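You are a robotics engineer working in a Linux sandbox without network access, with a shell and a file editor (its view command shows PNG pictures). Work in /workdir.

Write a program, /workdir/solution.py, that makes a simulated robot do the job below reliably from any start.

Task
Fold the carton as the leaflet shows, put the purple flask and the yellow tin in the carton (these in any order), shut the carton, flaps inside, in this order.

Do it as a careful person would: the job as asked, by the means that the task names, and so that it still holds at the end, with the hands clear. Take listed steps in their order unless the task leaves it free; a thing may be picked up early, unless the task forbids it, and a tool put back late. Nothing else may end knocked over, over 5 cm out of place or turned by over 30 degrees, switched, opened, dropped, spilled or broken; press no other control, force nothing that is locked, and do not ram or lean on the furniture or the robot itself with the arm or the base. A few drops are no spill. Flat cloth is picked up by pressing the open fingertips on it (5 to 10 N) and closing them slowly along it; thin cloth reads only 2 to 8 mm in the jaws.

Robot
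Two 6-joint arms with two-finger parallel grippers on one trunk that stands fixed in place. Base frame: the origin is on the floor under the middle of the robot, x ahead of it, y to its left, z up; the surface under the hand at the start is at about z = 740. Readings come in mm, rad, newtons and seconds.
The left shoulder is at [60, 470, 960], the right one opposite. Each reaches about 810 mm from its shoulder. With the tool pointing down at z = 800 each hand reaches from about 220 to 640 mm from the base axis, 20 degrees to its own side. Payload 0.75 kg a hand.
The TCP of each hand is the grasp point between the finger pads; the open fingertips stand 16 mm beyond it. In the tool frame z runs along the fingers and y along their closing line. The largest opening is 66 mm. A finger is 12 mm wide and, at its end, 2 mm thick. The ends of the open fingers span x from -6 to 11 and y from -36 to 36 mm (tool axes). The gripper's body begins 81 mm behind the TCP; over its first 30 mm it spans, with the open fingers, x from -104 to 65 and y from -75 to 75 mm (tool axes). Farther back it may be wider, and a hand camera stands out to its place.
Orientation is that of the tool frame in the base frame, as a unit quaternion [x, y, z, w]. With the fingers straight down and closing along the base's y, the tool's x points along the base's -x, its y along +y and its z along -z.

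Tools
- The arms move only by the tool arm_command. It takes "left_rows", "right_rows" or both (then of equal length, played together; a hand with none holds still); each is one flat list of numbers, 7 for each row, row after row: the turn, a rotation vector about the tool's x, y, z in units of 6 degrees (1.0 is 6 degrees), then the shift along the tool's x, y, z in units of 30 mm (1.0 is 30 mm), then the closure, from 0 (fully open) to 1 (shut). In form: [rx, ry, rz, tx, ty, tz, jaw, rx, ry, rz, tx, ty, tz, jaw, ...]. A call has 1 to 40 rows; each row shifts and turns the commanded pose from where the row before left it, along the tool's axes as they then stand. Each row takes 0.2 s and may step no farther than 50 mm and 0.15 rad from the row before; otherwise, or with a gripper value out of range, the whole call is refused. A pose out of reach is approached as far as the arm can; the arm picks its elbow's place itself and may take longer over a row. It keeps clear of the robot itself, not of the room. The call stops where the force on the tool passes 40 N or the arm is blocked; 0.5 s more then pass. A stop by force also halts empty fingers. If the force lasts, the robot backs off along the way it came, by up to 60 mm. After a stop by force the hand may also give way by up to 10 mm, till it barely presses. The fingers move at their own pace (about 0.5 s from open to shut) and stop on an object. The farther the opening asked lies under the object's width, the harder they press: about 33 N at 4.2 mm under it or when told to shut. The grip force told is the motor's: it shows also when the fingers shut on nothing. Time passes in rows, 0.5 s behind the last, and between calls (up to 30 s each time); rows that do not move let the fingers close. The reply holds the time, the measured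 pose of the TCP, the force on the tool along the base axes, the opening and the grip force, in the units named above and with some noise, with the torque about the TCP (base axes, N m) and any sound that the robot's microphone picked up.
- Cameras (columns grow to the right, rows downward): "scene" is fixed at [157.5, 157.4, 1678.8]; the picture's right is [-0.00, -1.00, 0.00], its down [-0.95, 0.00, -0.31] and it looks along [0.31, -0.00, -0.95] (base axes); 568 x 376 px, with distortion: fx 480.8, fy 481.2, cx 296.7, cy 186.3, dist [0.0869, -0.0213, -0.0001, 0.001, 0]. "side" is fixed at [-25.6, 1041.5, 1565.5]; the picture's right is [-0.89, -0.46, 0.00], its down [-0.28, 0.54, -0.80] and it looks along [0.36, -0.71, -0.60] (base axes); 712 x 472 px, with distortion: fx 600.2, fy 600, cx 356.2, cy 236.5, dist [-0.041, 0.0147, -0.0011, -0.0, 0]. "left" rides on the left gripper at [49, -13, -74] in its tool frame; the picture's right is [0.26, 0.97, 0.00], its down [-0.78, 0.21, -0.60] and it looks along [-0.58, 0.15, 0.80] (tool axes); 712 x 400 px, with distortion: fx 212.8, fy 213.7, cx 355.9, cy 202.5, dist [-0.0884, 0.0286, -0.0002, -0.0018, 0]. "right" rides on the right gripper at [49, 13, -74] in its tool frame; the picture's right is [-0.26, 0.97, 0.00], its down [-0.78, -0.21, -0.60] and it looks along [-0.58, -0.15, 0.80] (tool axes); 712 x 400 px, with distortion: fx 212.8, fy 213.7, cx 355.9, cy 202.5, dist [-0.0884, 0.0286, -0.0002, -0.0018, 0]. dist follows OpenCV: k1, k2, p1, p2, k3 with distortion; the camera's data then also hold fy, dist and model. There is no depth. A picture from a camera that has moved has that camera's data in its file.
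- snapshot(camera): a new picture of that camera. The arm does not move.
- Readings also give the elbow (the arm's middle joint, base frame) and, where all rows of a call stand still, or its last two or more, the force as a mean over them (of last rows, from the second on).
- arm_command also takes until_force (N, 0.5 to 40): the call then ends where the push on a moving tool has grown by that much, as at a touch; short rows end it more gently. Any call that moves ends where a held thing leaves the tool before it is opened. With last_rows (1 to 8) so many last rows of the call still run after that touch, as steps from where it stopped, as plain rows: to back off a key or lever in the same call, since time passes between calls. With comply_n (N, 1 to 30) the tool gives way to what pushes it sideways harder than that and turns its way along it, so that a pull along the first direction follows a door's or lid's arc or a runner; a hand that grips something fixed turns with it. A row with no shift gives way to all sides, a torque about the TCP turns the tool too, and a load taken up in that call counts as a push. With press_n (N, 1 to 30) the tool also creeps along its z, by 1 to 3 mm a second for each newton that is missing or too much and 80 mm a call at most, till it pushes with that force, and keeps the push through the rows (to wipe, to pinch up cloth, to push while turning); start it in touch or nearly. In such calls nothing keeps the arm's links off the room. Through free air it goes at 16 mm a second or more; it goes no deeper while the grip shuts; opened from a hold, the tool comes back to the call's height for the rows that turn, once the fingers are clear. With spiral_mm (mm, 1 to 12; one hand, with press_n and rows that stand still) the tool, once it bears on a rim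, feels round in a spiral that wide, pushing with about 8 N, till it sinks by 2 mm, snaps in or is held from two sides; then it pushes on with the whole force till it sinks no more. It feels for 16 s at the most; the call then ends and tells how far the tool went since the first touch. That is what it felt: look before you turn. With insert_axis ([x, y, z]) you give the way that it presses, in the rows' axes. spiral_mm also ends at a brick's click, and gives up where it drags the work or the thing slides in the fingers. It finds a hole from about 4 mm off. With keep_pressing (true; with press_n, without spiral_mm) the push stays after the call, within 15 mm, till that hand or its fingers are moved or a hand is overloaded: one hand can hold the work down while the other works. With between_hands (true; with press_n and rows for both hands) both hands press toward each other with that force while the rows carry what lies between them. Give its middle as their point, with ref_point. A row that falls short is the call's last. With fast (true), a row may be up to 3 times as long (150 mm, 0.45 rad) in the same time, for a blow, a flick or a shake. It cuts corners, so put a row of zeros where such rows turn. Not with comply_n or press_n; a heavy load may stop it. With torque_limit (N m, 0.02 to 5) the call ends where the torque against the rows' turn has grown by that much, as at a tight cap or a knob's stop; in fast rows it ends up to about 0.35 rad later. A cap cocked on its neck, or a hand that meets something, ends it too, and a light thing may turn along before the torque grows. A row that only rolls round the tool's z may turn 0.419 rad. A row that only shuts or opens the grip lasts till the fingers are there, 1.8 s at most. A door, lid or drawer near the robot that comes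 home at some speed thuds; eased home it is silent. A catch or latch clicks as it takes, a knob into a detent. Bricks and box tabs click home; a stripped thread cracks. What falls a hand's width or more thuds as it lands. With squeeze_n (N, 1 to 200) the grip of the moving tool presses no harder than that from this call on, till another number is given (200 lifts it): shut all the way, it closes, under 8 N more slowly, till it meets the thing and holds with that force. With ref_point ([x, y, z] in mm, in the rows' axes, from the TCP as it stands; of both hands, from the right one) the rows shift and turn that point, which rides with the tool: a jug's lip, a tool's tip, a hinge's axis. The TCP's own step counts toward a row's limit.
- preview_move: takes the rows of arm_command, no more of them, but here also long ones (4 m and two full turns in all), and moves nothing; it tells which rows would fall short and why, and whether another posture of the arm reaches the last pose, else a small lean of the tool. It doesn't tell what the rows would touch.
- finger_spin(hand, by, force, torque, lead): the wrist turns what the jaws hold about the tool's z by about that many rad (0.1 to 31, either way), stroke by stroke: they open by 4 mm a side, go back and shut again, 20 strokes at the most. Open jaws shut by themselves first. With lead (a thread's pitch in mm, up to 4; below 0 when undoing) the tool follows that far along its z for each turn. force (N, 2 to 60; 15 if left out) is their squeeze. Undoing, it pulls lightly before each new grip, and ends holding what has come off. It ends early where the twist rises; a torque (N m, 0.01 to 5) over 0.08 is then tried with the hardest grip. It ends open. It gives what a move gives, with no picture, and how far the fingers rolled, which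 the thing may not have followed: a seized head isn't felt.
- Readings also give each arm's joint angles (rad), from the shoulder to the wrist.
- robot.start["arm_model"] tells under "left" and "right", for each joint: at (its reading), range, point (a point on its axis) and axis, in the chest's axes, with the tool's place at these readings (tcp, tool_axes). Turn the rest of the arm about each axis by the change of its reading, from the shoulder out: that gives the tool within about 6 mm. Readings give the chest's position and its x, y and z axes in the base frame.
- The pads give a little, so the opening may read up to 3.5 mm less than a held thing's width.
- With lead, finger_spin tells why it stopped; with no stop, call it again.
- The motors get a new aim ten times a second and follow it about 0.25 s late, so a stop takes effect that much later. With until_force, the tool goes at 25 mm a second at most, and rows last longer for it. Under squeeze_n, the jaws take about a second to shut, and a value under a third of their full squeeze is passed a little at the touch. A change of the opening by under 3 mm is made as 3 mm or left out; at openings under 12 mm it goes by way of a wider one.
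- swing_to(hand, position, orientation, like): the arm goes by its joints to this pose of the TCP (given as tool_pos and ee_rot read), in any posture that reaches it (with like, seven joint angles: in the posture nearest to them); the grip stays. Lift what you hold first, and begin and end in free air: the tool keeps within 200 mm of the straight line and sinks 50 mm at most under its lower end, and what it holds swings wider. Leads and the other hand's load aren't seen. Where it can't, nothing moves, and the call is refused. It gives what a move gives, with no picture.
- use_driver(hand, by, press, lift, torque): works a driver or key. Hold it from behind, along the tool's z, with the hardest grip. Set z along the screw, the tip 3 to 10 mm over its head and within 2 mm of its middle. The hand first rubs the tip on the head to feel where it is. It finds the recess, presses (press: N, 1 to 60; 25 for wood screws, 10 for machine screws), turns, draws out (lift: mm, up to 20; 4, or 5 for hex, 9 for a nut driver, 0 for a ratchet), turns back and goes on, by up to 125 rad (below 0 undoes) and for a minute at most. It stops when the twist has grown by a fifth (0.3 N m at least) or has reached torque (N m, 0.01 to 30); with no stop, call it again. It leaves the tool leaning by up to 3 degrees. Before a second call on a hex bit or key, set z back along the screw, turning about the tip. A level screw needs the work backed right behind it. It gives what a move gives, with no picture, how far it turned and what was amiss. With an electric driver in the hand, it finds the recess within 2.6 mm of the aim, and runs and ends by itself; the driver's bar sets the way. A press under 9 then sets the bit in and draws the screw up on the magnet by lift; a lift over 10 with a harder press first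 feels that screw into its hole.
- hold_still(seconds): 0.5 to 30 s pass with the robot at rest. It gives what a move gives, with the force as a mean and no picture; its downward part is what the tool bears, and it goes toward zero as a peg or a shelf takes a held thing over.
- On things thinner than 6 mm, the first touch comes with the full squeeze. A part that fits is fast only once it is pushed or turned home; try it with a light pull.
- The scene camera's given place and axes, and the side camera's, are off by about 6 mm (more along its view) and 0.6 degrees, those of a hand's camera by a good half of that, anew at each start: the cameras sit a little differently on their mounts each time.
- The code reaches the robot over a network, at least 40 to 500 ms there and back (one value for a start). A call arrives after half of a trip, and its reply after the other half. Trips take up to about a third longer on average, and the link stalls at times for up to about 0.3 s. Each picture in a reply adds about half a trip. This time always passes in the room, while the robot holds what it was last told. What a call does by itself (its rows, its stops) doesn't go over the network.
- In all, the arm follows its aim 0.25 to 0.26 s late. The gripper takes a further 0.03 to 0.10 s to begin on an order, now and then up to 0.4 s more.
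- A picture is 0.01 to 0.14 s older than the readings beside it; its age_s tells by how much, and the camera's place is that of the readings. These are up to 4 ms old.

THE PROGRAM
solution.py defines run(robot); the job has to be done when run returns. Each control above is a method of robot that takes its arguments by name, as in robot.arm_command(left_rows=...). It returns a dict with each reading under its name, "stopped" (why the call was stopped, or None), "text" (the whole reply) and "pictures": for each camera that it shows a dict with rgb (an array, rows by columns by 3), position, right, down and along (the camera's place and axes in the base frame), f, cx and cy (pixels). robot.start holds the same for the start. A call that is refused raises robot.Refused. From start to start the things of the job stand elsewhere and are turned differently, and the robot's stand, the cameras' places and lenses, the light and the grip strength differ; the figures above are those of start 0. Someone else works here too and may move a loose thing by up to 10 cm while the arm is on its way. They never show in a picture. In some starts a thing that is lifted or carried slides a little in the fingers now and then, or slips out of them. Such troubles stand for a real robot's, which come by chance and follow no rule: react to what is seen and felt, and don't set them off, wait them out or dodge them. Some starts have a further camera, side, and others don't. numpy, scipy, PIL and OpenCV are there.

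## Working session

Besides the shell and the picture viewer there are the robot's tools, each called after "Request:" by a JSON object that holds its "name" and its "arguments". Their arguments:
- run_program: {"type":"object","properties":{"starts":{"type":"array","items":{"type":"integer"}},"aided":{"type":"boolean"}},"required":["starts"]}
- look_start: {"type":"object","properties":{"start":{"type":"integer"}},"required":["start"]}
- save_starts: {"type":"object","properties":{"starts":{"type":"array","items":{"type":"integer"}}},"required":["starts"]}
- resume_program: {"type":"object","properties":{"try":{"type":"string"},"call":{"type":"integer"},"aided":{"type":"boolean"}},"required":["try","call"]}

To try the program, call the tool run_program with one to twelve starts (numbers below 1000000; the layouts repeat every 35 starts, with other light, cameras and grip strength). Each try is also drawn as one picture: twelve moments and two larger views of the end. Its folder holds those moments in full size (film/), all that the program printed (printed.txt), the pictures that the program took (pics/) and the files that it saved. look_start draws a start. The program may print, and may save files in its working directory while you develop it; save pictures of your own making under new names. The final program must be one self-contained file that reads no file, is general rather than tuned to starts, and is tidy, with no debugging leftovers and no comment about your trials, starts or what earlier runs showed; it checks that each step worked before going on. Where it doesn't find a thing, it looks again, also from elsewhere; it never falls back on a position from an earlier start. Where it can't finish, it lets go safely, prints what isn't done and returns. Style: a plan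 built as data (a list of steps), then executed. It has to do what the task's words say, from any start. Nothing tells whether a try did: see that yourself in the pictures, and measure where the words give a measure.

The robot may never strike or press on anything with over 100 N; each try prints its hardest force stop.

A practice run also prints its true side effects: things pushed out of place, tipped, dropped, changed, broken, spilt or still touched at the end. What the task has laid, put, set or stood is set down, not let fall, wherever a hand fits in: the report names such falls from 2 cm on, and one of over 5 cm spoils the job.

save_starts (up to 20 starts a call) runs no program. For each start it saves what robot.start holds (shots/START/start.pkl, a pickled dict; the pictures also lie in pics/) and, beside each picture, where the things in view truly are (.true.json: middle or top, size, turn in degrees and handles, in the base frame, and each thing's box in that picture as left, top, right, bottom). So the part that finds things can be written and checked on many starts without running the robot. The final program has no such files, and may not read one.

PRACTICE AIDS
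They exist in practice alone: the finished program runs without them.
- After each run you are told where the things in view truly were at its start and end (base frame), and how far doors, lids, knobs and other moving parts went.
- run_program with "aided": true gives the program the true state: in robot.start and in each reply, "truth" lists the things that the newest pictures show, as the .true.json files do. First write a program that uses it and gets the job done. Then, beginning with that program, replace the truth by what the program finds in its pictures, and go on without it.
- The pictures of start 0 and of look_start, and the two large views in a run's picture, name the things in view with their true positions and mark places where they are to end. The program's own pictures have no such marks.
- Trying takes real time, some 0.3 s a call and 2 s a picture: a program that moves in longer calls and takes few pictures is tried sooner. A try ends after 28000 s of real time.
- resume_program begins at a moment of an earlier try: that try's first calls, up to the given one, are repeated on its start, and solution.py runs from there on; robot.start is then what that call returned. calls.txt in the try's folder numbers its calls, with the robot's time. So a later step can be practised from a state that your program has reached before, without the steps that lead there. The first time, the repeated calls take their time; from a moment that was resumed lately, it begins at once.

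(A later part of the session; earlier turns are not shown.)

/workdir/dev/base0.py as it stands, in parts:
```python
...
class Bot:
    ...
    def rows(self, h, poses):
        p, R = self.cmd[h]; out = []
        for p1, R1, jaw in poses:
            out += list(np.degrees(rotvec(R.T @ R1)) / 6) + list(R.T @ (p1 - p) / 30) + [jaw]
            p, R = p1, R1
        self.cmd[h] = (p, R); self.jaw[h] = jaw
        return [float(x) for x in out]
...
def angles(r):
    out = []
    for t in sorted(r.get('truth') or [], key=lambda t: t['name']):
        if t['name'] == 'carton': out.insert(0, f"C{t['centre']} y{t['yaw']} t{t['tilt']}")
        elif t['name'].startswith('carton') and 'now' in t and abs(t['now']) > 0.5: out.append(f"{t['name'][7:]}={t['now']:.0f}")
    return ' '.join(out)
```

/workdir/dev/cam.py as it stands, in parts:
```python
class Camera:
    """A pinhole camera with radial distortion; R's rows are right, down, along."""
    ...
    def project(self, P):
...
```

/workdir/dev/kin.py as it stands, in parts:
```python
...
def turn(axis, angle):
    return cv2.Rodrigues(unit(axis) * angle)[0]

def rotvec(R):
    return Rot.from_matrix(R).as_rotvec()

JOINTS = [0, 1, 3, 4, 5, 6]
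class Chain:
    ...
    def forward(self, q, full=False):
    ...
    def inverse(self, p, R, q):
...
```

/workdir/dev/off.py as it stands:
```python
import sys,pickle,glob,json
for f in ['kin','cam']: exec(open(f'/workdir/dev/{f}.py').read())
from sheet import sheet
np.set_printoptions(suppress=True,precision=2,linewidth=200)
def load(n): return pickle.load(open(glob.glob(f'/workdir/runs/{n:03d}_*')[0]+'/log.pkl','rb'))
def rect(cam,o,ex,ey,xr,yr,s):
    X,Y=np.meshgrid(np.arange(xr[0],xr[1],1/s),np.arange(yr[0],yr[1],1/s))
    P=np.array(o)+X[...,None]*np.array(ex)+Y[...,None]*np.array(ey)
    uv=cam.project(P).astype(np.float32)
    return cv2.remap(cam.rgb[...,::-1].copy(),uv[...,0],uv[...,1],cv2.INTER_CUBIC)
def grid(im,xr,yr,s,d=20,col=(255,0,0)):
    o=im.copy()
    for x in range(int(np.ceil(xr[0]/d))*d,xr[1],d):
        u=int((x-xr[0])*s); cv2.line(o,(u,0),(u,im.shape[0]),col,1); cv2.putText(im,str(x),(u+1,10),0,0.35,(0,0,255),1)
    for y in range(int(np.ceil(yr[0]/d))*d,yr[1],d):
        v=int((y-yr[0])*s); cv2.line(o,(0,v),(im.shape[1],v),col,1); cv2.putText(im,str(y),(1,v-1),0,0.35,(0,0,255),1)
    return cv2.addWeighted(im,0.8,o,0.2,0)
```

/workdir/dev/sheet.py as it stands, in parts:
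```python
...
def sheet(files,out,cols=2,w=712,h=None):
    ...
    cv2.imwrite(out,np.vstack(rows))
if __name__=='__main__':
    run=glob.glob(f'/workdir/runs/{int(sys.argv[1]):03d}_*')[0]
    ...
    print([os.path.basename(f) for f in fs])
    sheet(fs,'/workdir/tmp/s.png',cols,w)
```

Request:
{"name": "run_program", "arguments": {"starts": [4,19,12,7], "aided": true}}

```text
start 4: the program ran to its end; ended at 129 s after 95 calls; force stops 0; side effects: none; picture: runs/006_start4/film.png
truly, at the start (base frame, mm): carton middle [344.0, -38.0, 741.0], turned 6.0 degrees; purple flask middle [524.0, 21.0, 753.0], turned 123.0 degrees; carton inside top [344.0, -36.0, 743.0], turned 6.0 degrees; yellow tin middle [525.0, -186.0, 753.0], turned -146.0 degrees; carton lid middle [324.0, 142.0, 741.0], turned to 0.0 degrees (shut 90.0, open 0.0); carton back wall middle [334.0, 55.0, 741.0], turned to -0.0 degrees (shut 90.0, open 0.0); carton right lid wing middle [414.0, 155.0, 741.0], turned to 0.0 degrees (shut 90.0, open 0.0); carton left lid wing middle [233.0, 135.0, 741.0], turned to 0.0 degrees (shut 90.0, open 0.0); carton right back ear middle [434.0, 65.0, 741.0], turned to 0.0 degrees (shut 90.0, open 0.0); carton lid flap middle [314.0, 225.0, 741.0], turned to 0.0 degrees (shut 90.0, open 0.0); carton inner wall middle [360.0, -175.0, 741.0], turned to 0.0 degrees (shut 90.0, open 0.0); carton left back ear middle [234.0, 43.0, 741.0], turned to 0.0 degrees (shut 90.0, open 0.0); carton wall top middle [357.0, -153.0, 741.0], turned to 0.0 degrees (shut 90.0, open 0.0); carton front wall middle [355.0, -130.0, 741.0], turned to -0.0 degrees (shut 90.0, open 0.0); carton left front ear middle [255.0, -143.0, 741.0], turned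 to 0.0 degrees (shut 90.0, open 0.0); battery cell middle [350.0, -372.0, 752.0], turned -90.0 degrees
truly, at the end (base frame, mm): carton middle [344.0, -38.0, 741.0], turned 6.0 degrees; purple flask middle [524.0, 21.0, 753.0], turned 123.0 degrees; carton inside top [344.0, -36.0, 743.0], turned 6.0 degrees; yellow tin middle [525.0, -186.0, 753.0], turned -146.0 degrees; orange roller middle [322.0, -440.0, 755.0], turned 180.0 degrees; battery cell middle [350.0, -372.0, 752.0], turned -90.0 degrees; orange roller middle [376.0, -440.0, 755.0], turned 0.0 degrees; large gear middle [225.0, -365.0, 752.0], turned 90.0 degrees; blue gear middle [225.0, -445.0, 750.0], turned 90.0 degrees; parts board middle [405.0, -400.0, 743.0], turned -90.0 degrees; orange roller middle [434.0, -440.0, 755.0], turned 180.0 degrees; brass pinion middle [225.0, -510.0, 750.0], turned 90.0 degrees; battery cell middle [460.0, -372.0, 752.0], turned -90.0 degrees; orange roller middle [490.0, -440.0, 755.0], turned 180.0 degrees; carton lid flap middle [314.0, 225.0, 741.0], turned to 0.0 degrees (shut 90.0, open 0.0); turntable base middle [389.0, -595.0, 764.0], turned -90.0 degrees
truly, parts that move: carton lid turns from 90 (shut) to 0 (open) degrees: 0 at the start, 0 to 0 on the way, 0 at the end; carton back wall turns from 90 (shut) to 0 (open) degrees: -0 at the start, -0 to -0 on the way, -0 at the end; carton right lid wing turns from 90 (shut) to 0 (open) degrees: 0 at the start, 0 to 0 on the way, 0 at the end; carton left lid wing turns from 90 (shut) to 0 (open) degrees: 0 at the start, 0 to 0 on the way, 0 at the end; carton right back ear turns from 90 (shut) to 0 (open) degrees: 0 at the start, 0 to 0 on the way, 0 at the end; carton lid flap turns from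 90 (shut) to 0 (open) degrees: 0 at the start, 0 to 0 on the way, 0 at the end; carton inner wall turns from 90 (shut) to 0 (open) degrees: 0 at the start, 0 to 0 on the way, 0 at the end; carton left back ear turns from 90 (shut) to 0 (open) degrees: 0 at the start, 0 to 0 on the way, 0 at the end

start 19: the program ran to its end; ended at 124 s after 95 calls; force stops 0; side effects: none; picture: runs/006_start19/film.png
truly, at the start (base frame, mm): carton middle [371.0, 47.0, 741.0], turned 10.0 degrees; purple flask middle [555.0, 123.0, 753.0], turned 90.0 degrees; carton inside top [371.0, 48.0, 743.0], turned 10.0 degrees; yellow tin middle [558.0, -57.0, 753.0], turned 170.0 degrees; carton back wall middle [355.0, 138.0, 741.0], turned to -0.0 degrees (shut 90.0, open 0.0); carton left back ear middle [257.0, 120.0, 741.0], turned to 0.0 degrees (shut 90.0, open 0.0); carton lid middle [340.0, 225.0, 741.0], turned to 0.0 degrees (shut 90.0, open 0.0); carton left lid wing middle [250.0, 212.0, 741.0], turned to 0.0 degrees (shut 90.0, open 0.0); carton left side middle [272.0, 29.0, 741.0], turned to 0.0 degrees (shut 90.0, open 0.0); carton right back ear middle [454.0, 155.0, 741.0], turned to 0.0 degrees (shut 90.0, open 0.0); carton right lid wing middle [430.0, 243.0, 741.0], turned to 0.0 degrees (shut 90.0, open 0.0); carton inner wall middle [395.0, -89.0, 741.0], turned to 0.0 degrees (shut 90.0, open 0.0); carton left front ear middle [289.0, -64.0, 741.0], turned to 0.0 degrees (shut 90.0, open 0.0); carton wall top middle [391.0, -67.0, 741.0], turned to 0.0 degrees (shut 90.0, open 0.0); carton lid flap middle [326.0, 307.0, 741.0], turned to 0.0 degrees (shut 90.0, open 0.0); carton front wall middle [387.0, -45.0, 741.0], turned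 to -0.0 degrees (shut 90.0, open 0.0)
truly, at the end (base frame, mm): carton middle [374.0, 41.0, 742.0], turned 10.0 degrees; purple flask middle [555.0, 123.0, 753.0], turned 90.0 degrees; carton inside top [374.0, 43.0, 743.0], turned 10.0 degrees; yellow tin middle [558.0, -57.0, 753.0], turned 170.0 degrees; brass pinion middle [275.0, -410.0, 750.0], turned 90.0 degrees; blue gear middle [275.0, -345.0, 750.0], turned 90.0 degrees; orange roller middle [372.0, -340.0, 755.0], turned 180.0 degrees; carton lid flap middle [326.0, 302.0, 741.0], turned to 0.0 degrees (shut 90.0, open 0.0); orange roller middle [426.0, -340.0, 755.0], turned 0.0 degrees; large gear middle [275.0, -265.0, 752.0], turned 90.0 degrees; battery cell middle [400.0, -272.0, 752.0], turned -90.0 degrees; turntable base middle [439.0, -495.0, 764.0], turned -90.0 degrees; speed knob middle [275.0, -575.0, 750.0], turned 90.0 degrees; orange roller middle [484.0, -340.0, 755.0], turned 180.0 degrees; carton lid middle [341.0, 219.0, 742.0], turned to 0.0 degrees (shut 90.0, open 0.0); parts board middle [455.0, -300.0, 743.0], turned -90.0 degrees
truly, parts that move: carton back wall turns from 90 (shut) to 0 (open) degrees: -0 at the start, -0 to -0 on the way, -0 at the end; carton left back ear turns from 90 (shut) to 0 (open) degrees: 0 at the start, 0 to 0 on the way, 0 at the end; carton lid turns from 90 (shut) to 0 (open) degrees: 0 at the start, 0 to 0 on the way, 0 at the end; carton left lid wing turns from 90 (shut) to 0 (open) degrees: 0 at the start, 0 to 0 on the way, 0 at the end; carton left side turns from 90 (shut) to 0 (open) degrees: 0 at the start, 0 to 0 on the way, 0 at the end; carton right back ear turns from 90 (shut) to 0 (open) degrees: 0 at the start, 0 to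 0 on the way, 0 at the end; carton right lid wing turns from 90 (shut) to 0 (open) degrees: 0 at the start, 0 to 0 on the way, 0 at the end; carton inner wall turns from 90 (shut) to 0 (open) degrees: 0 at the start, 0 to 0 on the way, -0 at the end

start 12: the program ran to its end; ended at 130 s after 95 calls; force stops 0; side effects: none; picture: runs/006_start12/film.png
truly, at the start (base frame, mm): carton middle [345.0, -22.0, 741.0], turned 12.0 degrees; purple flask middle [536.0, 108.0, 753.0], turned -16.0 degrees; carton inside top [344.0, -20.0, 743.0], turned 12.0 degrees; yellow tin middle [539.0, -113.0, 753.0], turned 116.0 degrees; turntable platter middle [440.0, -730.0, 756.0], turned 90.0 degrees; speed knob middle [275.0, -575.0, 750.0], turned 90.0 degrees; carton lid middle [306.0, 155.0, 741.0], turned to 0.0 degrees (shut 90.0, open 0.0); carton back wall middle [325.0, 69.0, 741.0], turned to -0.0 degrees (shut 90.0, open 0.0); carton right lid wing middle [394.0, 177.0, 741.0], turned to 0.0 degrees (shut 90.0, open 0.0); snow screen middle [322.0, -955.0, 751.0], turned -90.0 degrees; carton lid flap middle [288.0, 237.0, 741.0], turned to 0.0 degrees (shut 90.0, open 0.0); carton left lid wing middle [216.0, 138.0, 741.0], turned to 0.0 degrees (shut 90.0, open 0.0); carton right back ear middle [423.0, 90.0, 741.0], turned to 0.0 degrees (shut 90.0, open 0.0); carton left back ear middle [227.0, 47.0, 741.0], turned to 0.0 degrees (shut 90.0, open 0.0); turntable base middle [439.0, -495.0, 764.0], turned -90.0 degrees; carton right side middle [443.0, 0.0, 741.0], turned to 0.0 degrees (shut 90.0, open 0.0)
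truly, at the end (base frame, mm): carton middle [345.0, -22.0, 741.0], turned 12.0 degrees; purple flask middle [536.0, 108.0, 753.0], turned -16.0 degrees; carton inside top [344.0, -20.0, 743.0], turned 12.0 degrees; yellow tin middle [539.0, -113.0, 753.0], turned 116.0 degrees; brass pinion middle [275.0, -410.0, 750.0], turned 90.0 degrees; blue gear middle [275.0, -345.0, 750.0], turned 90.0 degrees; orange roller middle [372.0, -340.0, 755.0], turned 180.0 degrees; orange roller middle [426.0, -340.0, 755.0], turned 0.0 degrees; large gear middle [275.0, -265.0, 752.0], turned 90.0 degrees; battery cell middle [400.0, -272.0, 752.0], turned -90.0 degrees; turntable base middle [439.0, -495.0, 764.0], turned -90.0 degrees; speed knob middle [275.0, -575.0, 750.0], turned 90.0 degrees; orange roller middle [484.0, -340.0, 755.0], turned 180.0 degrees; carton lid flap middle [288.0, 237.0, 741.0], turned to 0.0 degrees (shut 90.0, open 0.0); parts board middle [455.0, -300.0, 743.0], turned -90.0 degrees; orange roller middle [540.0, -340.0, 755.0], turned 180.0 degrees
truly, parts that move: carton lid turns from 90 (shut) to 0 (open) degrees: 0 at the start, 0 to 0 on the way, 0 at the end; carton back wall turns from 90 (shut) to 0 (open) degrees: -0 at the start, -0 to -0 on the way, -0 at the end; carton right lid wing turns from 90 (shut) to 0 (open) degrees: 0 at the start, 0 to 0 on the way, 0 at the end; carton lid flap turns from 90 (shut) to 0 (open) degrees: 0 at the start, 0 to 0 on the way, 0 at the end; carton left lid wing turns from 90 (shut) to 0 (open) degrees: 0 at the start, 0 to 0 on the way, 0 at the end; carton right back ear turns from 90 (shut) to 0 (open) degrees: 0 at the start, 0 to 0 on the way, 0 at the end; carton left back ear turns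 from 90 (shut) to 0 (open) degrees: 0 at the start, 0 to 0 on the way, 0 at the end; carton right side turns from 90 (shut) to 0 (open) degrees: 0 at the start, 0 to 0 on the way, 0 at the end

start 7: the program ran to its end; ended at 144 s after 95 calls; force stops 0; side effects: none; picture: runs/006_start7/film.png
truly, at the start (base frame, mm): carton middle [346.0, 3.0, 741.0], turned 18.0 degrees; purple flask middle [525.0, -210.0, 753.0], turned 163.0 degrees; carton inside top [346.0, 5.0, 743.0], turned 18.0 degrees; yellow tin middle [518.0, -86.0, 753.0], turned 51.0 degrees; battery cell middle [460.0, -372.0, 752.0], turned -90.0 degrees; battery cell middle [350.0, -372.0, 752.0], turned -90.0 degrees; carton back wall middle [318.0, 92.0, 741.0], turned to -0.0 degrees (shut 90.0, open 0.0); parts board middle [405.0, -400.0, 743.0], turned -90.0 degrees; carton right back ear middle [414.0, 122.0, 741.0], turned to 0.0 degrees (shut 90.0, open 0.0); carton right side middle [442.0, 34.0, 741.0], turned to 0.0 degrees (shut 90.0, open 0.0); orange roller middle [434.0, -440.0, 755.0], turned 180.0 degrees; orange roller middle [376.0, -440.0, 755.0], turned 0.0 degrees; carton lid middle [291.0, 176.0, 741.0], turned to 0.0 degrees (shut 90.0, open 0.0); carton left back ear middle [223.0, 61.0, 741.0], turned to 0.0 degrees (shut 90.0, open 0.0); orange roller middle [490.0, -440.0, 755.0], turned 180.0 degrees; carton left side middle [250.0, -28.0, 741.0], turned to 0.0 degrees (shut 90.0, open 0.0)
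truly, at the end (base frame, mm): carton middle [345.0, -8.0, 741.0], turned 19.0 degrees; purple flask middle [525.0, -210.0, 753.0], turned 163.0 degrees; carton inside top [344.0, -7.0, 743.0], turned 19.0 degrees; yellow tin middle [518.0, -86.0, 753.0], turned 51.0 degrees; orange roller middle [322.0, -440.0, 755.0], turned 180.0 degrees; battery cell middle [350.0, -372.0, 752.0], turned -90.0 degrees; orange roller middle [376.0, -440.0, 755.0], turned 0.0 degrees; large gear middle [225.0, -365.0, 752.0], turned 90.0 degrees; blue gear middle [225.0, -445.0, 750.0], turned 90.0 degrees; parts board middle [405.0, -400.0, 743.0], turned -90.0 degrees; orange roller middle [434.0, -440.0, 755.0], turned 180.0 degrees; brass pinion middle [225.0, -510.0, 750.0], turned 90.0 degrees; battery cell middle [460.0, -372.0, 752.0], turned -90.0 degrees; carton lid flap middle [261.0, 243.0, 742.0], turned to 0.0 degrees (shut 90.0, open 0.0); orange roller middle [490.0, -440.0, 755.0], turned 180.0 degrees; turntable base middle [389.0, -595.0, 764.0], turned -90.0 degrees
truly, parts that move: carton back wall turns from 90 (shut) to 0 (open) degrees: -0 at the start, -0 to 0.1 on the way, 0.1 at the end; carton right back ear turns from 90 (shut) to 0 (open) degrees: 0 at the start, 0 to 0.2 on the way, 0.2 at the end; carton right side turns from 90 (shut) to 0 (open) degrees: 0 at the start, 0 to 0 on the way, 0 at the end; carton lid turns from 90 (shut) to 0 (open) degrees: 0 at the start, -0.1 to 0 on the way, -0.1 at the end; carton left back ear turns from 90 (shut) to 0 (open) degrees: 0 at the start, 0 to 0.2 on the way, 0.2 at the end; carton left side turns from 90 (shut) to 0 (open) degrees: 0 at the start, 0 to 0 on the way, 0 at the end; carton lid flap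 turns from 90 (shut) to 0 (open) degrees: 0 at the start, 0 to 0 on the way, 0 at the end; carton front wall turns from 90 (shut) to 0 (open) degrees: -0 at the start, -0 to -0 on the way, 0 at the end
```

```bash
ls /workdir/runs
```

```text
002_start0
003_start0
004_start19
005_start4
006_start12
006_start19
006_start4
006_start7
```

```bash
cd /workdir/dev; cat > model.py <<'EOF'
THICK = 2.8
TABLE = 740.0

def mirrored(half):
    return half + [(-x, y) for x, y in reversed(half)]

def blank():
    """name: (parent, a point of the crease, the way the panel extends from it, outline)"""
    panels = {
        'base': (None, (0, 0), (0, 1), mirrored([(81.5, -74), (81.5, 74)])),
        'front': ('base', (0, -74), (0, -1), mirrored([(81.5, -112), (81.5, -74)])),
        'top': ('front', (0, -112), (0, -1), mirrored([(79, -119), (79, -112)])),
        'inner': ('top', (0, -119), (0, -1), mirrored([(28, -154), (29, -157.5), (61, -157.5), (62, -154), (76, -154), (78.5, -119)])),
        'back': ('base', (0, 74), (0, 1), mirrored([(81.5, 74), (81.5, 112)])),
        'lid': ('back', (0, 112), (0, 1), mirrored([(77, 112), (77, 250)])),
        'flap': ('lid', (0, 250), (0, 1), mirrored([(73, 250), (61, 280)])),
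    }
    for s, tag in ((1, '+'), (-1, '-')):
        def side(points):
            return [(s * x, y) for x, y in points][::s]
        panels['side' + tag] = ('base', (s * 81.5, 0), (s, 0), side([(81.5, -71), (119.5, -71), (119.5, 71), (81.5, 71)]))
        panels['fear' + tag] = ('side' + tag, (0, -71), (0, -1), side([(84.5, -118.5), (107.5, -118.5), (118, -99), (118, -71), (84.5, -71)]))
        panels['bear' + tag] = ('side' + tag, (0, 71), (0, 1), side([(84.5, 71), (118, 71), (118, 98), (107.5, 117), (84.5, 117)]))
        panels['wing' + tag] = ('lid', (s * 77, 0), (s, 0), side([(77, 119), (85, 122.5), (92, 129), (99, 139), (106.5, 153), (106.5, 231), (77, 244)]))
    return panels

PANELS = blank()

def panel_frames(angles):
    """Each panel's (R, t), which takes points of the flat blank to the carton's frame."""
    frames = {}
    for name, (parent, point, way, _) in PANELS.items():
        if parent is None:
            frames[name] = (np.eye(3), np.zeros(3))
            continue
        R, t = frames[parent]
        T = turn([way[1], -way[0], 0], math.radians(angles.get(name, 0.0)))
        pivot = np.array([*point, THICK / 2])
        frames[name] = (R @ T, t + R @ (pivot - T @ pivot))
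    return frames
EOF
cat > fit0.py <<'EOF'
from off import *
exec(open('/workdir/dev/model.py').read())
from scipy.optimize import least_squares

def edge_samples(step=4.0):
    out=[]
    for name,(_,_,_,poly) in PANELS.items():
        poly=np.array(poly,float)
        for i,(a,b) in enumerate(zip(poly,np.roll(poly,-1,0))):
            L=np.linalg.norm(b-a)
            if L<5: continue
            d=(b-a)/L; n=max(1,int((L-3)/step))
            for s in (np.arange(n)+.5)/n*(L-3)+1.5:
                p=a+d*s; nn=np.array([d[1],-d[0]])
                q=p+nn*4
                if any(cv2.pointPolygonTest(np.array(P[3],np.float32),tuple(q),False)>=0 for P in PANELS.values()): continue
                out.append((name,i,p,d,nn))
    return out
S=edge_samples()
SP=np.array([s[2] for s in S]);SD=np.array([s[3] for s in S]);SN=np.array([s[4] for s in S])

def classify(rgb):
    f=cv2.GaussianBlur(rgb.astype(np.float32),(0,0),0.8)+3
    r=np.log(f[...,0]/f[...,1]);b=np.log(f[...,2]/f[...,1])
    card=(r>0.03)&(r<0.45)&(b<-0.1)&(b>-0.75)&(f[...,0]>95)
    table=(r<-0.04)&(f[...,1]>45)&(b<0.08)
    return card,table,f

def fit(cam,o,C,verbose=False):
    card,table,f=classify(cam.rgb)
    card=card.astype(np.float32);table=table.astype(np.float32)
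    feat=(f[...,0]-0.75*f[...,1]).astype(np.float32)
    p0,R0=cam.p.copy(),cam.R.copy()
    def setx(x):
        cam.R=R0@Rot.from_rotvec(x[3:]).as_matrix().T; cam.p=p0+x[:3]
    W=lambda P,z: o+np.c_[P,np.broadcast_to(z,len(P))]@C.T
    x=np.zeros(6)
    for h,N in [(4,22),(4,14),(3,10),(2,9),(1,9),(1,6),(.5,10),(.5,10)]:
        setx(x)
        facing=((cam.p-W(SP,0))*(np.c_[SN,0*SN[:,0]]@C.T)).sum(1)>0
        z=np.where(facing,0,THICK);P=W(SP,z)
        uv=cam.project(P);t=cam.project(W(SP+SD,z))-uv;t/=np.linalg.norm(t,axis=1)[:,None]+1e-9
        n=np.c_[t[:,1],-t[:,0]];n*=np.sign(((cam.project(W(SP+SN,z))-uv)*n).sum(1))[:,None]
        k=np.arange(-N-5,N+6)*h
        L=(uv[:,None]+n[:,None]*k[None,:,None]).astype(np.float32)
        g=lambda im:cv2.remap(im,L[...,0],L[...,1],cv2.INTER_LINEAR,borderValue=0)
        c,tb,ft=g(card),g(table),g(feat)
        M=2*N+1
        ins=sum(c[:,j:j+M] for j in range(0,3))/3; outs=sum(tb[:,j:j+M] for j in range(8,11))/3
        grad=ft[:,4:4+M]-ft[:,6:6+M]
        sc=np.maximum(grad,0)*(ins>.6)*(outs>.6)*np.exp(-.3*(np.arange(-N,N+1)/N)**2)
        j=sc.argmax(1);I=np.arange(len(j));ok=(sc[I,j]>3)&(j>0)&(j<M-1)&(((P-cam.p)@cam.R[2])>20)
        j=np.clip(j,1,M-2);a,b_,c_=grad[I,j-1],grad[I,j],grad[I,j+1]
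        off=(j-N+np.clip(.5*(a-c_)/np.minimum(a-2*b_+c_,-1e-6),-1,1))*h
        tgt=uv+n*off[:,None]
        def res(x):
            setx(x);return np.r_[((cam.project(P[ok])-tgt[ok])*n[ok]).sum(1)/max(h*1.5,.7),x[:3]/15,x[3:]/.07]
        r=least_squares(res,x,loss='cauchy',x_scale=[10]*3+[.05]*3);x=r.x
    setx(x);e=((cam.project(P)-tgt)*n).sum(1)
    cov=np.linalg.inv(r.jac.T@r.jac)
    return dict(x=x,ok=ok,e=e,tgt=tgt,z=z,cov=cov,uv=cam.project(P))
def frame(truth):
    t=[t for t in truth if t['name']=='carton'][0]
    return np.r_[t['centre'][:2],740.],turn([0,0,1],np.radians(t['yaw']))
if __name__=='__main__':
    out={};ims=[]
    for st in [4,19,12,7]:
        L=pickle.load(open(f'/workdir/runs/006_start{st}/log.pkl','rb'));out[st]=[]
        for e in L:
            if e['kind']=='pic' and e['cam'] in('left','right'):
                cam=Camera(e['pic']);o,C=frame(e['truth']);p0,R0=cam.p.copy(),cam.R.copy()
                r=fit(cam,o,C);r.update(p=cam.p,R=cam.R,p0=p0,R0=R0,o=o,C=C,r=e['r'],cam=e['cam'],n=e['n'],K=cam.K,dist=cam.dist);out[st].append(r)
                if st==19: print(e['n'],e['cam'],o[:2],r['ok'].sum(),'med %.2f'%np.median(np.abs(r['e'][r['ok']])),r['x'][:3].round(1),np.degrees(r['x'][3:]).round(1),np.sqrt(np.diag(r['cov'])[:3]).round(1))
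                if e['n']%30==5:
                    im=cam.rgb[...,::-1].copy()
                    for u,k in zip(r['uv'],r['ok']):
                        if abs(u).max()<2000: cv2.circle(im,tuple(np.round(u).astype(int).tolist()),1,(0,0,255) if k else (255,0,0),-1)
                    ims.append(im)
    pickle.dump(out,open('/workdir/tmp/cal.pkl','wb'))
    sheet(ims[:9],'/workdir/tmp/s.png',3,520)
EOF
time python3 fit0.py
```

```text
5 left [371.  47.] 136 med 0.21 [17.7  6.8 -2.2] [-2.2  1.7  0.6] [1.1 1.2 0.7]
7 left [371.  47.] 69 med 0.19 [13.4 10.   0.3] [-1.4  2.5 -0.4] [1.6 2.5 1.4]
9 left [371.  47.] 53 med 0.11 [-1.1 -4.5 -8.7] [-1.   0.1 -0.5] [8.9 6.2 4.6]
11 left [371.  47.] 74 med 0.15 [ 8.3 -0.5  0. ] [-1.5  2.2  0.6] [2.6 0.9 1. ]
13 left [371.  47.] 147 med 0.13 [10.4  2.6 -2.4] [-1.4  2.6  0.9] [0.8 0.4 0.4]
15 left [371.  47.] 76 med 0.15 [ 7.5 -2.1  0.4] [-1.9  2.9 -0.7] [4.9 2.2 1. ]
17 left [371.  47.] 84 med 0.15 [11.9  5.4  0.9] [0.3 2.4 1.4] [1.8 1.7 1.4]
19 left [371.  47.] 93 med 0.15 [16.1  1.7  0.8] [-1.7  2.   0.8] [1.2 1.7 0.4]
21 left [371.  47.] 56 med 0.14 [ 9.4 -2.6 -1.6] [-1.1  2.8  1. ] [2.3 2.4 0.4]
23 left [371.  47.] 91 med 0.17 [10.9  8.4 -1.8] [-1.2  3.3 -0.1] [0.9 1.5 0.9]
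25 left [371.  47.] 125 med 0.27 [12.2 10.4 -1.6] [-2.4  3.5  0. ] [0.7 0.7 0.2]
27 left [371.  47.] 45 med 0.23 [ 8.3  3.2 -1.5] [0.6 2.5 1.2] [4.1 4.5 0.7]
29 left [371.  47.] 164 med 0.20 [ 2.6  1.  -7.8] [-2.1  3.   0.9] [0.4 0.3 0.4]
31 left [371.  47.] 86 med 0.13 [ 7.4  3.9 -3.4] [-0.1  2.3  1.3] [1.2 0.8 0.7]
33 left [371.  47.] 67 med 0.20 [ 5.8 -0.3 -1. ] [-1.2  2.3 -0. ] [1.1 0.6 0.8]
35 left [371.  47.] 159 med 0.29 [ 1.1  2.4 -5.8] [-1.2  2.3  1.5] [0.4 0.2 0.2]
37 left [371.  47.] 152 med 0.21 [10.8  5.  -4.2] [-0.7  3.5  1. ] [0.5 0.3 0.3]
39 left [371.  47.] 80 med 0.15 [ 4.5  2.1 -2.6] [-1.   1.9  1. ] [0.8 0.8 1. ]
41 left [371.  47.] 81 med 0.16 [13.9  9.2  1.4] [-2.4  1.8 -0.2] [2.  4.1 4.1]
43 left [371.  47.] 68 med 0.20 [17.2 10.1  0. ] [-0.8  2.5  1. ] [1.2 2.8 1.1]
45 left [371.  47.] 68 med 0.30 [ 8.5 -2.2 -2.5] [-2.4  3.1  0.6] [1.8 0.3 0.4]
47 left [371.  47.] 185 med 0.17 [ 7.8 -0.2 -4.5] [-2.4  2.5  0.8] [0.7 0.4 0.3]
51 right [371.  47.] 183 med 0.16 [ 4.9  6.3 -4.3] [ 0.7 -0.4  0.7] [0.7 0.2 0.3]
53 right [371.  47.] 135 med 0.18 [ 6.8  5.6 -2.9] [ 0.4 -0.4  0.8] [0.6 0.2 0.3]
55 right [371.  47.] 74 med 0.17 [13.8  7.2 -4.2] [-0.8  1.6  1.3] [3.5 1.1 0.9]
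57 right [371.  47.] 125 med 0.21 [ 7.5  1.8 -4.2] [-0.3 -0.6  1. ] [2.8 1.6 0.6]
59 right [371.  47.] 165 med 0.22 [ 6.8  4.2 -5.2] [0.3 0.1 1. ] [0.4 0.2 0.4]
61 right [371.  47.] 73 med 0.13 [-2.2  5.6 -2. ] [ 0.3 -0.7  1.1] [6.7 6.7 2.9]
63 right [371.  47.] 112 med 0.16 [ 8.1  6.2 -2.7] [-0.1 -0.3  1.1] [1.  0.5 0.4]
65 right [371.  47.] 153 med 0.19 [ 4.5  9.4 -3.1] [-0.4  0.1  1. ] [0.6 0.7 0.2]
67 right [371.  47.] 100 med 0.18 [ 5.7  6.2 -3.7] [-0.8 -0.1  0.8] [1.1 0.7 0.4]
69 right [371.  47.] 107 med 0.26 [ 6.2  8.6 -1.4] [ 0.3 -0.1  1. ] [1.2 0.5 0.3]
71 right [371.  47.] 110 med 0.17 [ 0.8 11.3 -0.9] [ 0.  -0.1  1. ] [1.6 1.4 1.3]
73 right [371.  47.] 35 med 0.16 [10.2  7.4 -2. ] [-0.3  0.9  1.4] [4.5 7.2 0.6]
75 right [371.  47.] 133 med 0.25 [-0.2  8.9 -3.5] [-0.3  0.3  1.2] [0.8 0.5 0.3]
77 right [371.  47.] 165 med 0.19 [ 2.1  9.2 -3.5] [-0.4  0.2  1. ] [0.6 0.3 0.3]
79 right [371.  47.] 91 med 0.31 [ 5.6  8.8 -2.5] [ 0.3 -0.3  1.1] [1.2 0.5 0.5]
81 right [374.  42.] 111 med 0.15 [ 0.9  8.6 -2.6] [-0.1  0.4  1.4] [1.3 1.9 0.5]
83 right [374.  41.] 191 med 0.17 [ 1.6  6.8 -4.5] [0.7 0.2 0.5] [0.3 0.1 0.2]
85 right [374.  41.] 54 med 0.16 [12.   2.4 -4.8] [0.2 1.3 1.1] [8.5 3.5 0.4]
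87 right [374.  41.] 141 med 0.20 [ 5.7  7.  -4.1] [ 0.4 -0.1  0.6] [1.  0.7 0.4]
89 right [374.  41.] 115 med 0.13 [ 3.5  8.8 -1.6] [ 0.  -0.   0.7] [1.  2.  0.8]
91 right [374.  41.] 71 med 0.22 [ 7.5  3.9 -4.4] [0.2 0.2 0.4] [3.8 3.  1.5]
93 right [374.  41.] 116 med 0.13 [ 4.7  9.  -2.2] [ 0.2 -0.2  0.6] [1.  0.6 0.2]
real	0m10.723s
user	0m10.311s
sys	0m0.417s
```

View /workdir/tmp/s.png

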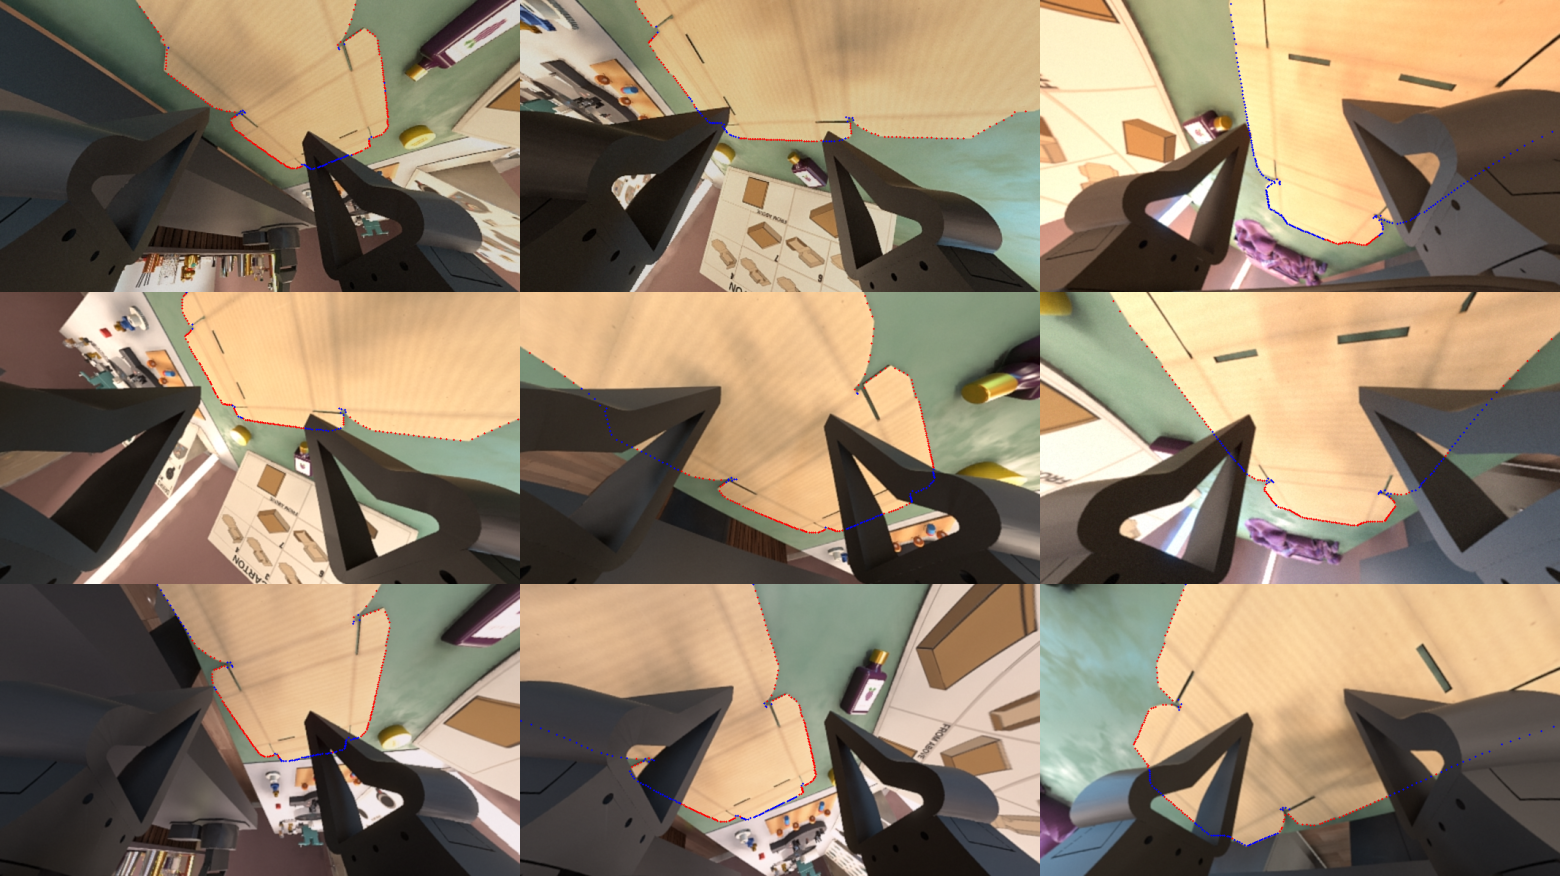

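```bash
cd /workdir/dev; cat > fit1.py <<'EOF'
from off import *
from scipy.optimize import least_squares
cal=pickle.load(open('/workdir/tmp/cal.pkl','rb'))
d0=pickle.load(open('/workdir/shots/0/start.pkl','rb'))
CH={h:Chain(d0['arm_model'][h],np.array([0,0,960.])) for h in('left','right')}
def grav(ch,q):
    p,R,J,pts=ch.forward(q,True)
    ax=J[3:].T; sh,el,wr=pts[1],pts[2],pts[4]
    ms=[(1,.8,sh+.74*(el-sh)),(2,.79,el+.35*(wr-el)),(3,.32,el+.84*(wr-el)),(4,.41,wr+R[:,2]*47),(5,.75,wr+R[:,2]*95-R[:,0]*12)]
    return np.array([sum(np.dot(ax[j],np.cross(c-pts[j],[0,0,-9.81*m]))/1000 for k,m,c in ms if k>=j) for j in range(6)])
if __name__=='__main__':
  for st in cal:
    L=pickle.load(open(f'/workdir/runs/006_start{st}/log.pkl','rb'))
    for h in CH:
        ch=CH[h];D=[e for e in cal[st] if e['cam']==h and e['ok'].sum()>45]
        for e in D:
            e['q']=np.array(e['r'][h+'_joint angles'])[JOINTS];e['g']=grav(ch,e['q'])
            p,R=ch.forward(e['q']);e['mp']=R.T@(e['p0']-p);e['mR']=e['R0']@R
            e['W']=np.linalg.cholesky(np.linalg.inv(e['cov']*.25+np.diag([.3**2]*3+[.001**2]*3))).T
        def pred(x,e):
            p,R=ch.forward(e['q']+x[:6]+x[6:12]*e['g']+x[12:18]*np.tanh(e['g']/0.02))
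            return p+R@(e['mp']+x[18:21]),Rot.from_rotvec(x[21:24]).as_matrix()@e['mR']@R.T
        def err(x,e):
            p,R=pred(x,e);Z=turn([0,0,1],x[26]+1e-12)
            return np.r_[p-(e['o']+Z@(e['p']-e['o'])+[x[24],x[25],0]),rotvec(R.T@e['R']@Z.T)]
        for use in ([0,0],[1,0],[1,1]):
            sig=np.r_[[.04]*6,np.array([.01,.01,.01,.05,.05,.05])*max(use[0],1e-4),np.ones(6)*.02*max(use[1],1e-4),[3]*3,[.006]*3,.4,.4,.005]
            r=least_squares(lambda z:np.concatenate([e['W']@err(z*sig,e) for e in D]+[z]),np.zeros(27),loss='soft_l1');x=r.x*sig
            E=np.array([err(x,e) for e in D if np.sqrt(np.trace(e['cov'][:3,:3]))<2])
            print(st,h,len(D),use,'cost %.0f'%r.cost,'rms',np.sqrt((E[:,:3]**2).mean(0)).round(1),np.degrees(np.sqrt((E[:,3:]**2).mean(0))).round(2))
            if use[1] or use[0]: print('      off',np.degrees(x[:6]).round(1),'flex',np.degrees(x[6:12]).round(2),'play',np.degrees(x[12:18]).round(1),'mount',x[18:21].round(1),np.degrees(x[21:24]).round(1))
  print(np.array([e['g'] for e in D])[:6])
EOF
python3 fit1.py
```

```text
4 left 22 [0, 0] cost 130 rms [1.8 1.2 0.7] [0.2  0.43 0.12]
4 left 22 [1, 0] cost 119 rms [1.8 1.1 0.6] [0.22 0.43 0.11]
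      off [-0.3  1.1 -1.2  2.   0.5  0.8] flex [-0.   -0.04  0.06 -0.01  0.12 -2.32] play [-0.  0. -0. -0.  0. -0.] mount [ 2.7  0.4 -0.7] [-0.  -0.1 -0. ]
4 left 22 [1, 1] cost 118 rms [1.8 1.1 0.6] [0.22 0.44 0.11]
      off [-0.3  0.9 -1.   2.   0.4  0.8] flex [-0.   -0.04  0.07  0.01  0.11  0.04] play [-0.   0.2 -0.2 -0.   0.  -0.1] mount [ 2.7  0.4 -0.7] [-0.  -0.1 -0. ]Traceback (most recent call last):
  File "/workdir/dev/fit1.py", line 30, in <module>
    print(st,h,len(D),use,'cost %.0f'%r.cost,'rms',np.sqrt((E[:,:3]**2).mean(0)).round(1),np.degrees(np.sqrt((E[:,3:]**2).mean(0))).round(2))
                                                            ~^^^^^^
IndexError: too many indices for array: array is 1-dimensional, but 2 were indexed
```

```bash
cd /workdir/dev; cat > fit2.py <<'EOF'
from fit1 import *
for st in [4,19,12,7]:
    L=pickle.load(open(f'/workdir/runs/006_start{st}/log.pkl','rb'))
    for h in CH:
        ch=CH[h];rows=[]
        for e in L[1:]:
            if e['kind']!='move' or h not in e['paths'] or len(e['paths'][h])<3: continue
            q=np.array(e['r'][h+'_joint angles'])[JOINTS]
            qs=[];qq=q
            for p,R,_ in e['paths'][h][::-1][:3]:
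                qq,_=ch.inverse(p,R,qq);qs.append(qq)
            rows.append(np.r_[q-qs[0],qs[0]-qs[1],qs[0]-qs[2],grav(ch,q)])
        A=np.array(rows);s=''
        for j in range(6):
            m=(np.abs(A[:,6+j])>0.008)&(np.abs(A[:,12+j])>0.02)
            X=np.c_[np.sign(A[m,6+j]),A[m,18+j] if j in(1,2,3,4) else np.ones(m.sum()),A[m,6+j]]
            c=np.linalg.lstsq(X,A[m,j],rcond=None)[0]
            s+=' | %5.1f %5.2f v%4.0f ~%.1f'%(c[0]*1000,c[1]*1000,c[2]*1000,np.std(A[m,j]-X@c)*1000)
        print(st,h[0],s)
EOF
python3 fit2.py
```

```text
4 l  |   0.6 -0.83 v -78 ~2.7 | -21.3  0.64 v  18 ~4.6 |  -8.1 -0.15 v  -7 ~7.2 |  -1.5 -0.55 v -49 ~2.9 |  -5.9  9.96 v   4 ~5.4 |  -3.3  0.04 v -26 ~4.0
4 r  |  -2.0  0.81 v  -5 ~2.6 | -18.6  0.74 v  20 ~7.6 | -10.9  0.50 v  41 ~5.8 |  -8.7 38.13 v  69 ~6.1 |  -1.2 12.01 v -35 ~4.6 |  -1.8  7.06 v -23 ~5.6
19 l  |  -7.1  0.23 v 119 ~2.6 | -20.4  0.87 v -38 ~6.2 |  -8.5 -0.73 v -75 ~7.8 |  -3.8 -1.80 v -38 ~6.3 |  -0.8 21.71 v -90 ~6.0 |  -5.9 -1.55 v   1 ~6.3
19 r  |  -3.6  0.99 v  46 ~1.6 | -18.4  1.04 v -61 ~9.7 |  -5.6 -1.22 v -19 ~13.9 |  -4.7  0.90 v -44 ~4.3 |   0.2 24.35 v -76 ~9.4 |  -4.5  3.31 v  -2 ~5.0
12 l  |  -3.0 -1.32 v -18 ~1.9 | -22.6  0.87 v  16 ~4.6 |  -7.6 -1.32 v -37 ~9.9 |  -0.3 25.99 v -69 ~7.2 |  -7.0 19.84 v  12 ~6.8 |  -7.5  1.98 v -13 ~8.9
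12 r  |  -0.1 -2.68 v-105 ~2.0 | -15.4  2.43 v-122 ~7.3 |  -6.3  1.43 v-118 ~6.0 |   2.4 74.27 v  12 ~10.9 |  -5.2 -10.10 v -95 ~5.1 |  -3.7  7.39 v -25 ~6.5
7 l  |  -6.4  0.72 v  94 ~3.2 | -17.6  0.33 v  -6 ~8.2 | -12.6  0.46 v  37 ~8.0 |  -3.9 -7.19 v  14 ~6.5 |  -6.2 -8.02 v -13 ~5.0 |   3.4 -1.02 v -60 ~6.4
7 r  |  -2.8  0.02 v -14 ~1.4 | -18.2  1.07 v -74 ~6.5 |  -5.4 -0.17 v -83 ~6.9 |  -0.8 36.46 v -12 ~9.9 |  -3.4  3.62 v -59 ~5.0 |  -3.3  3.30 v -25 ~4.7
```

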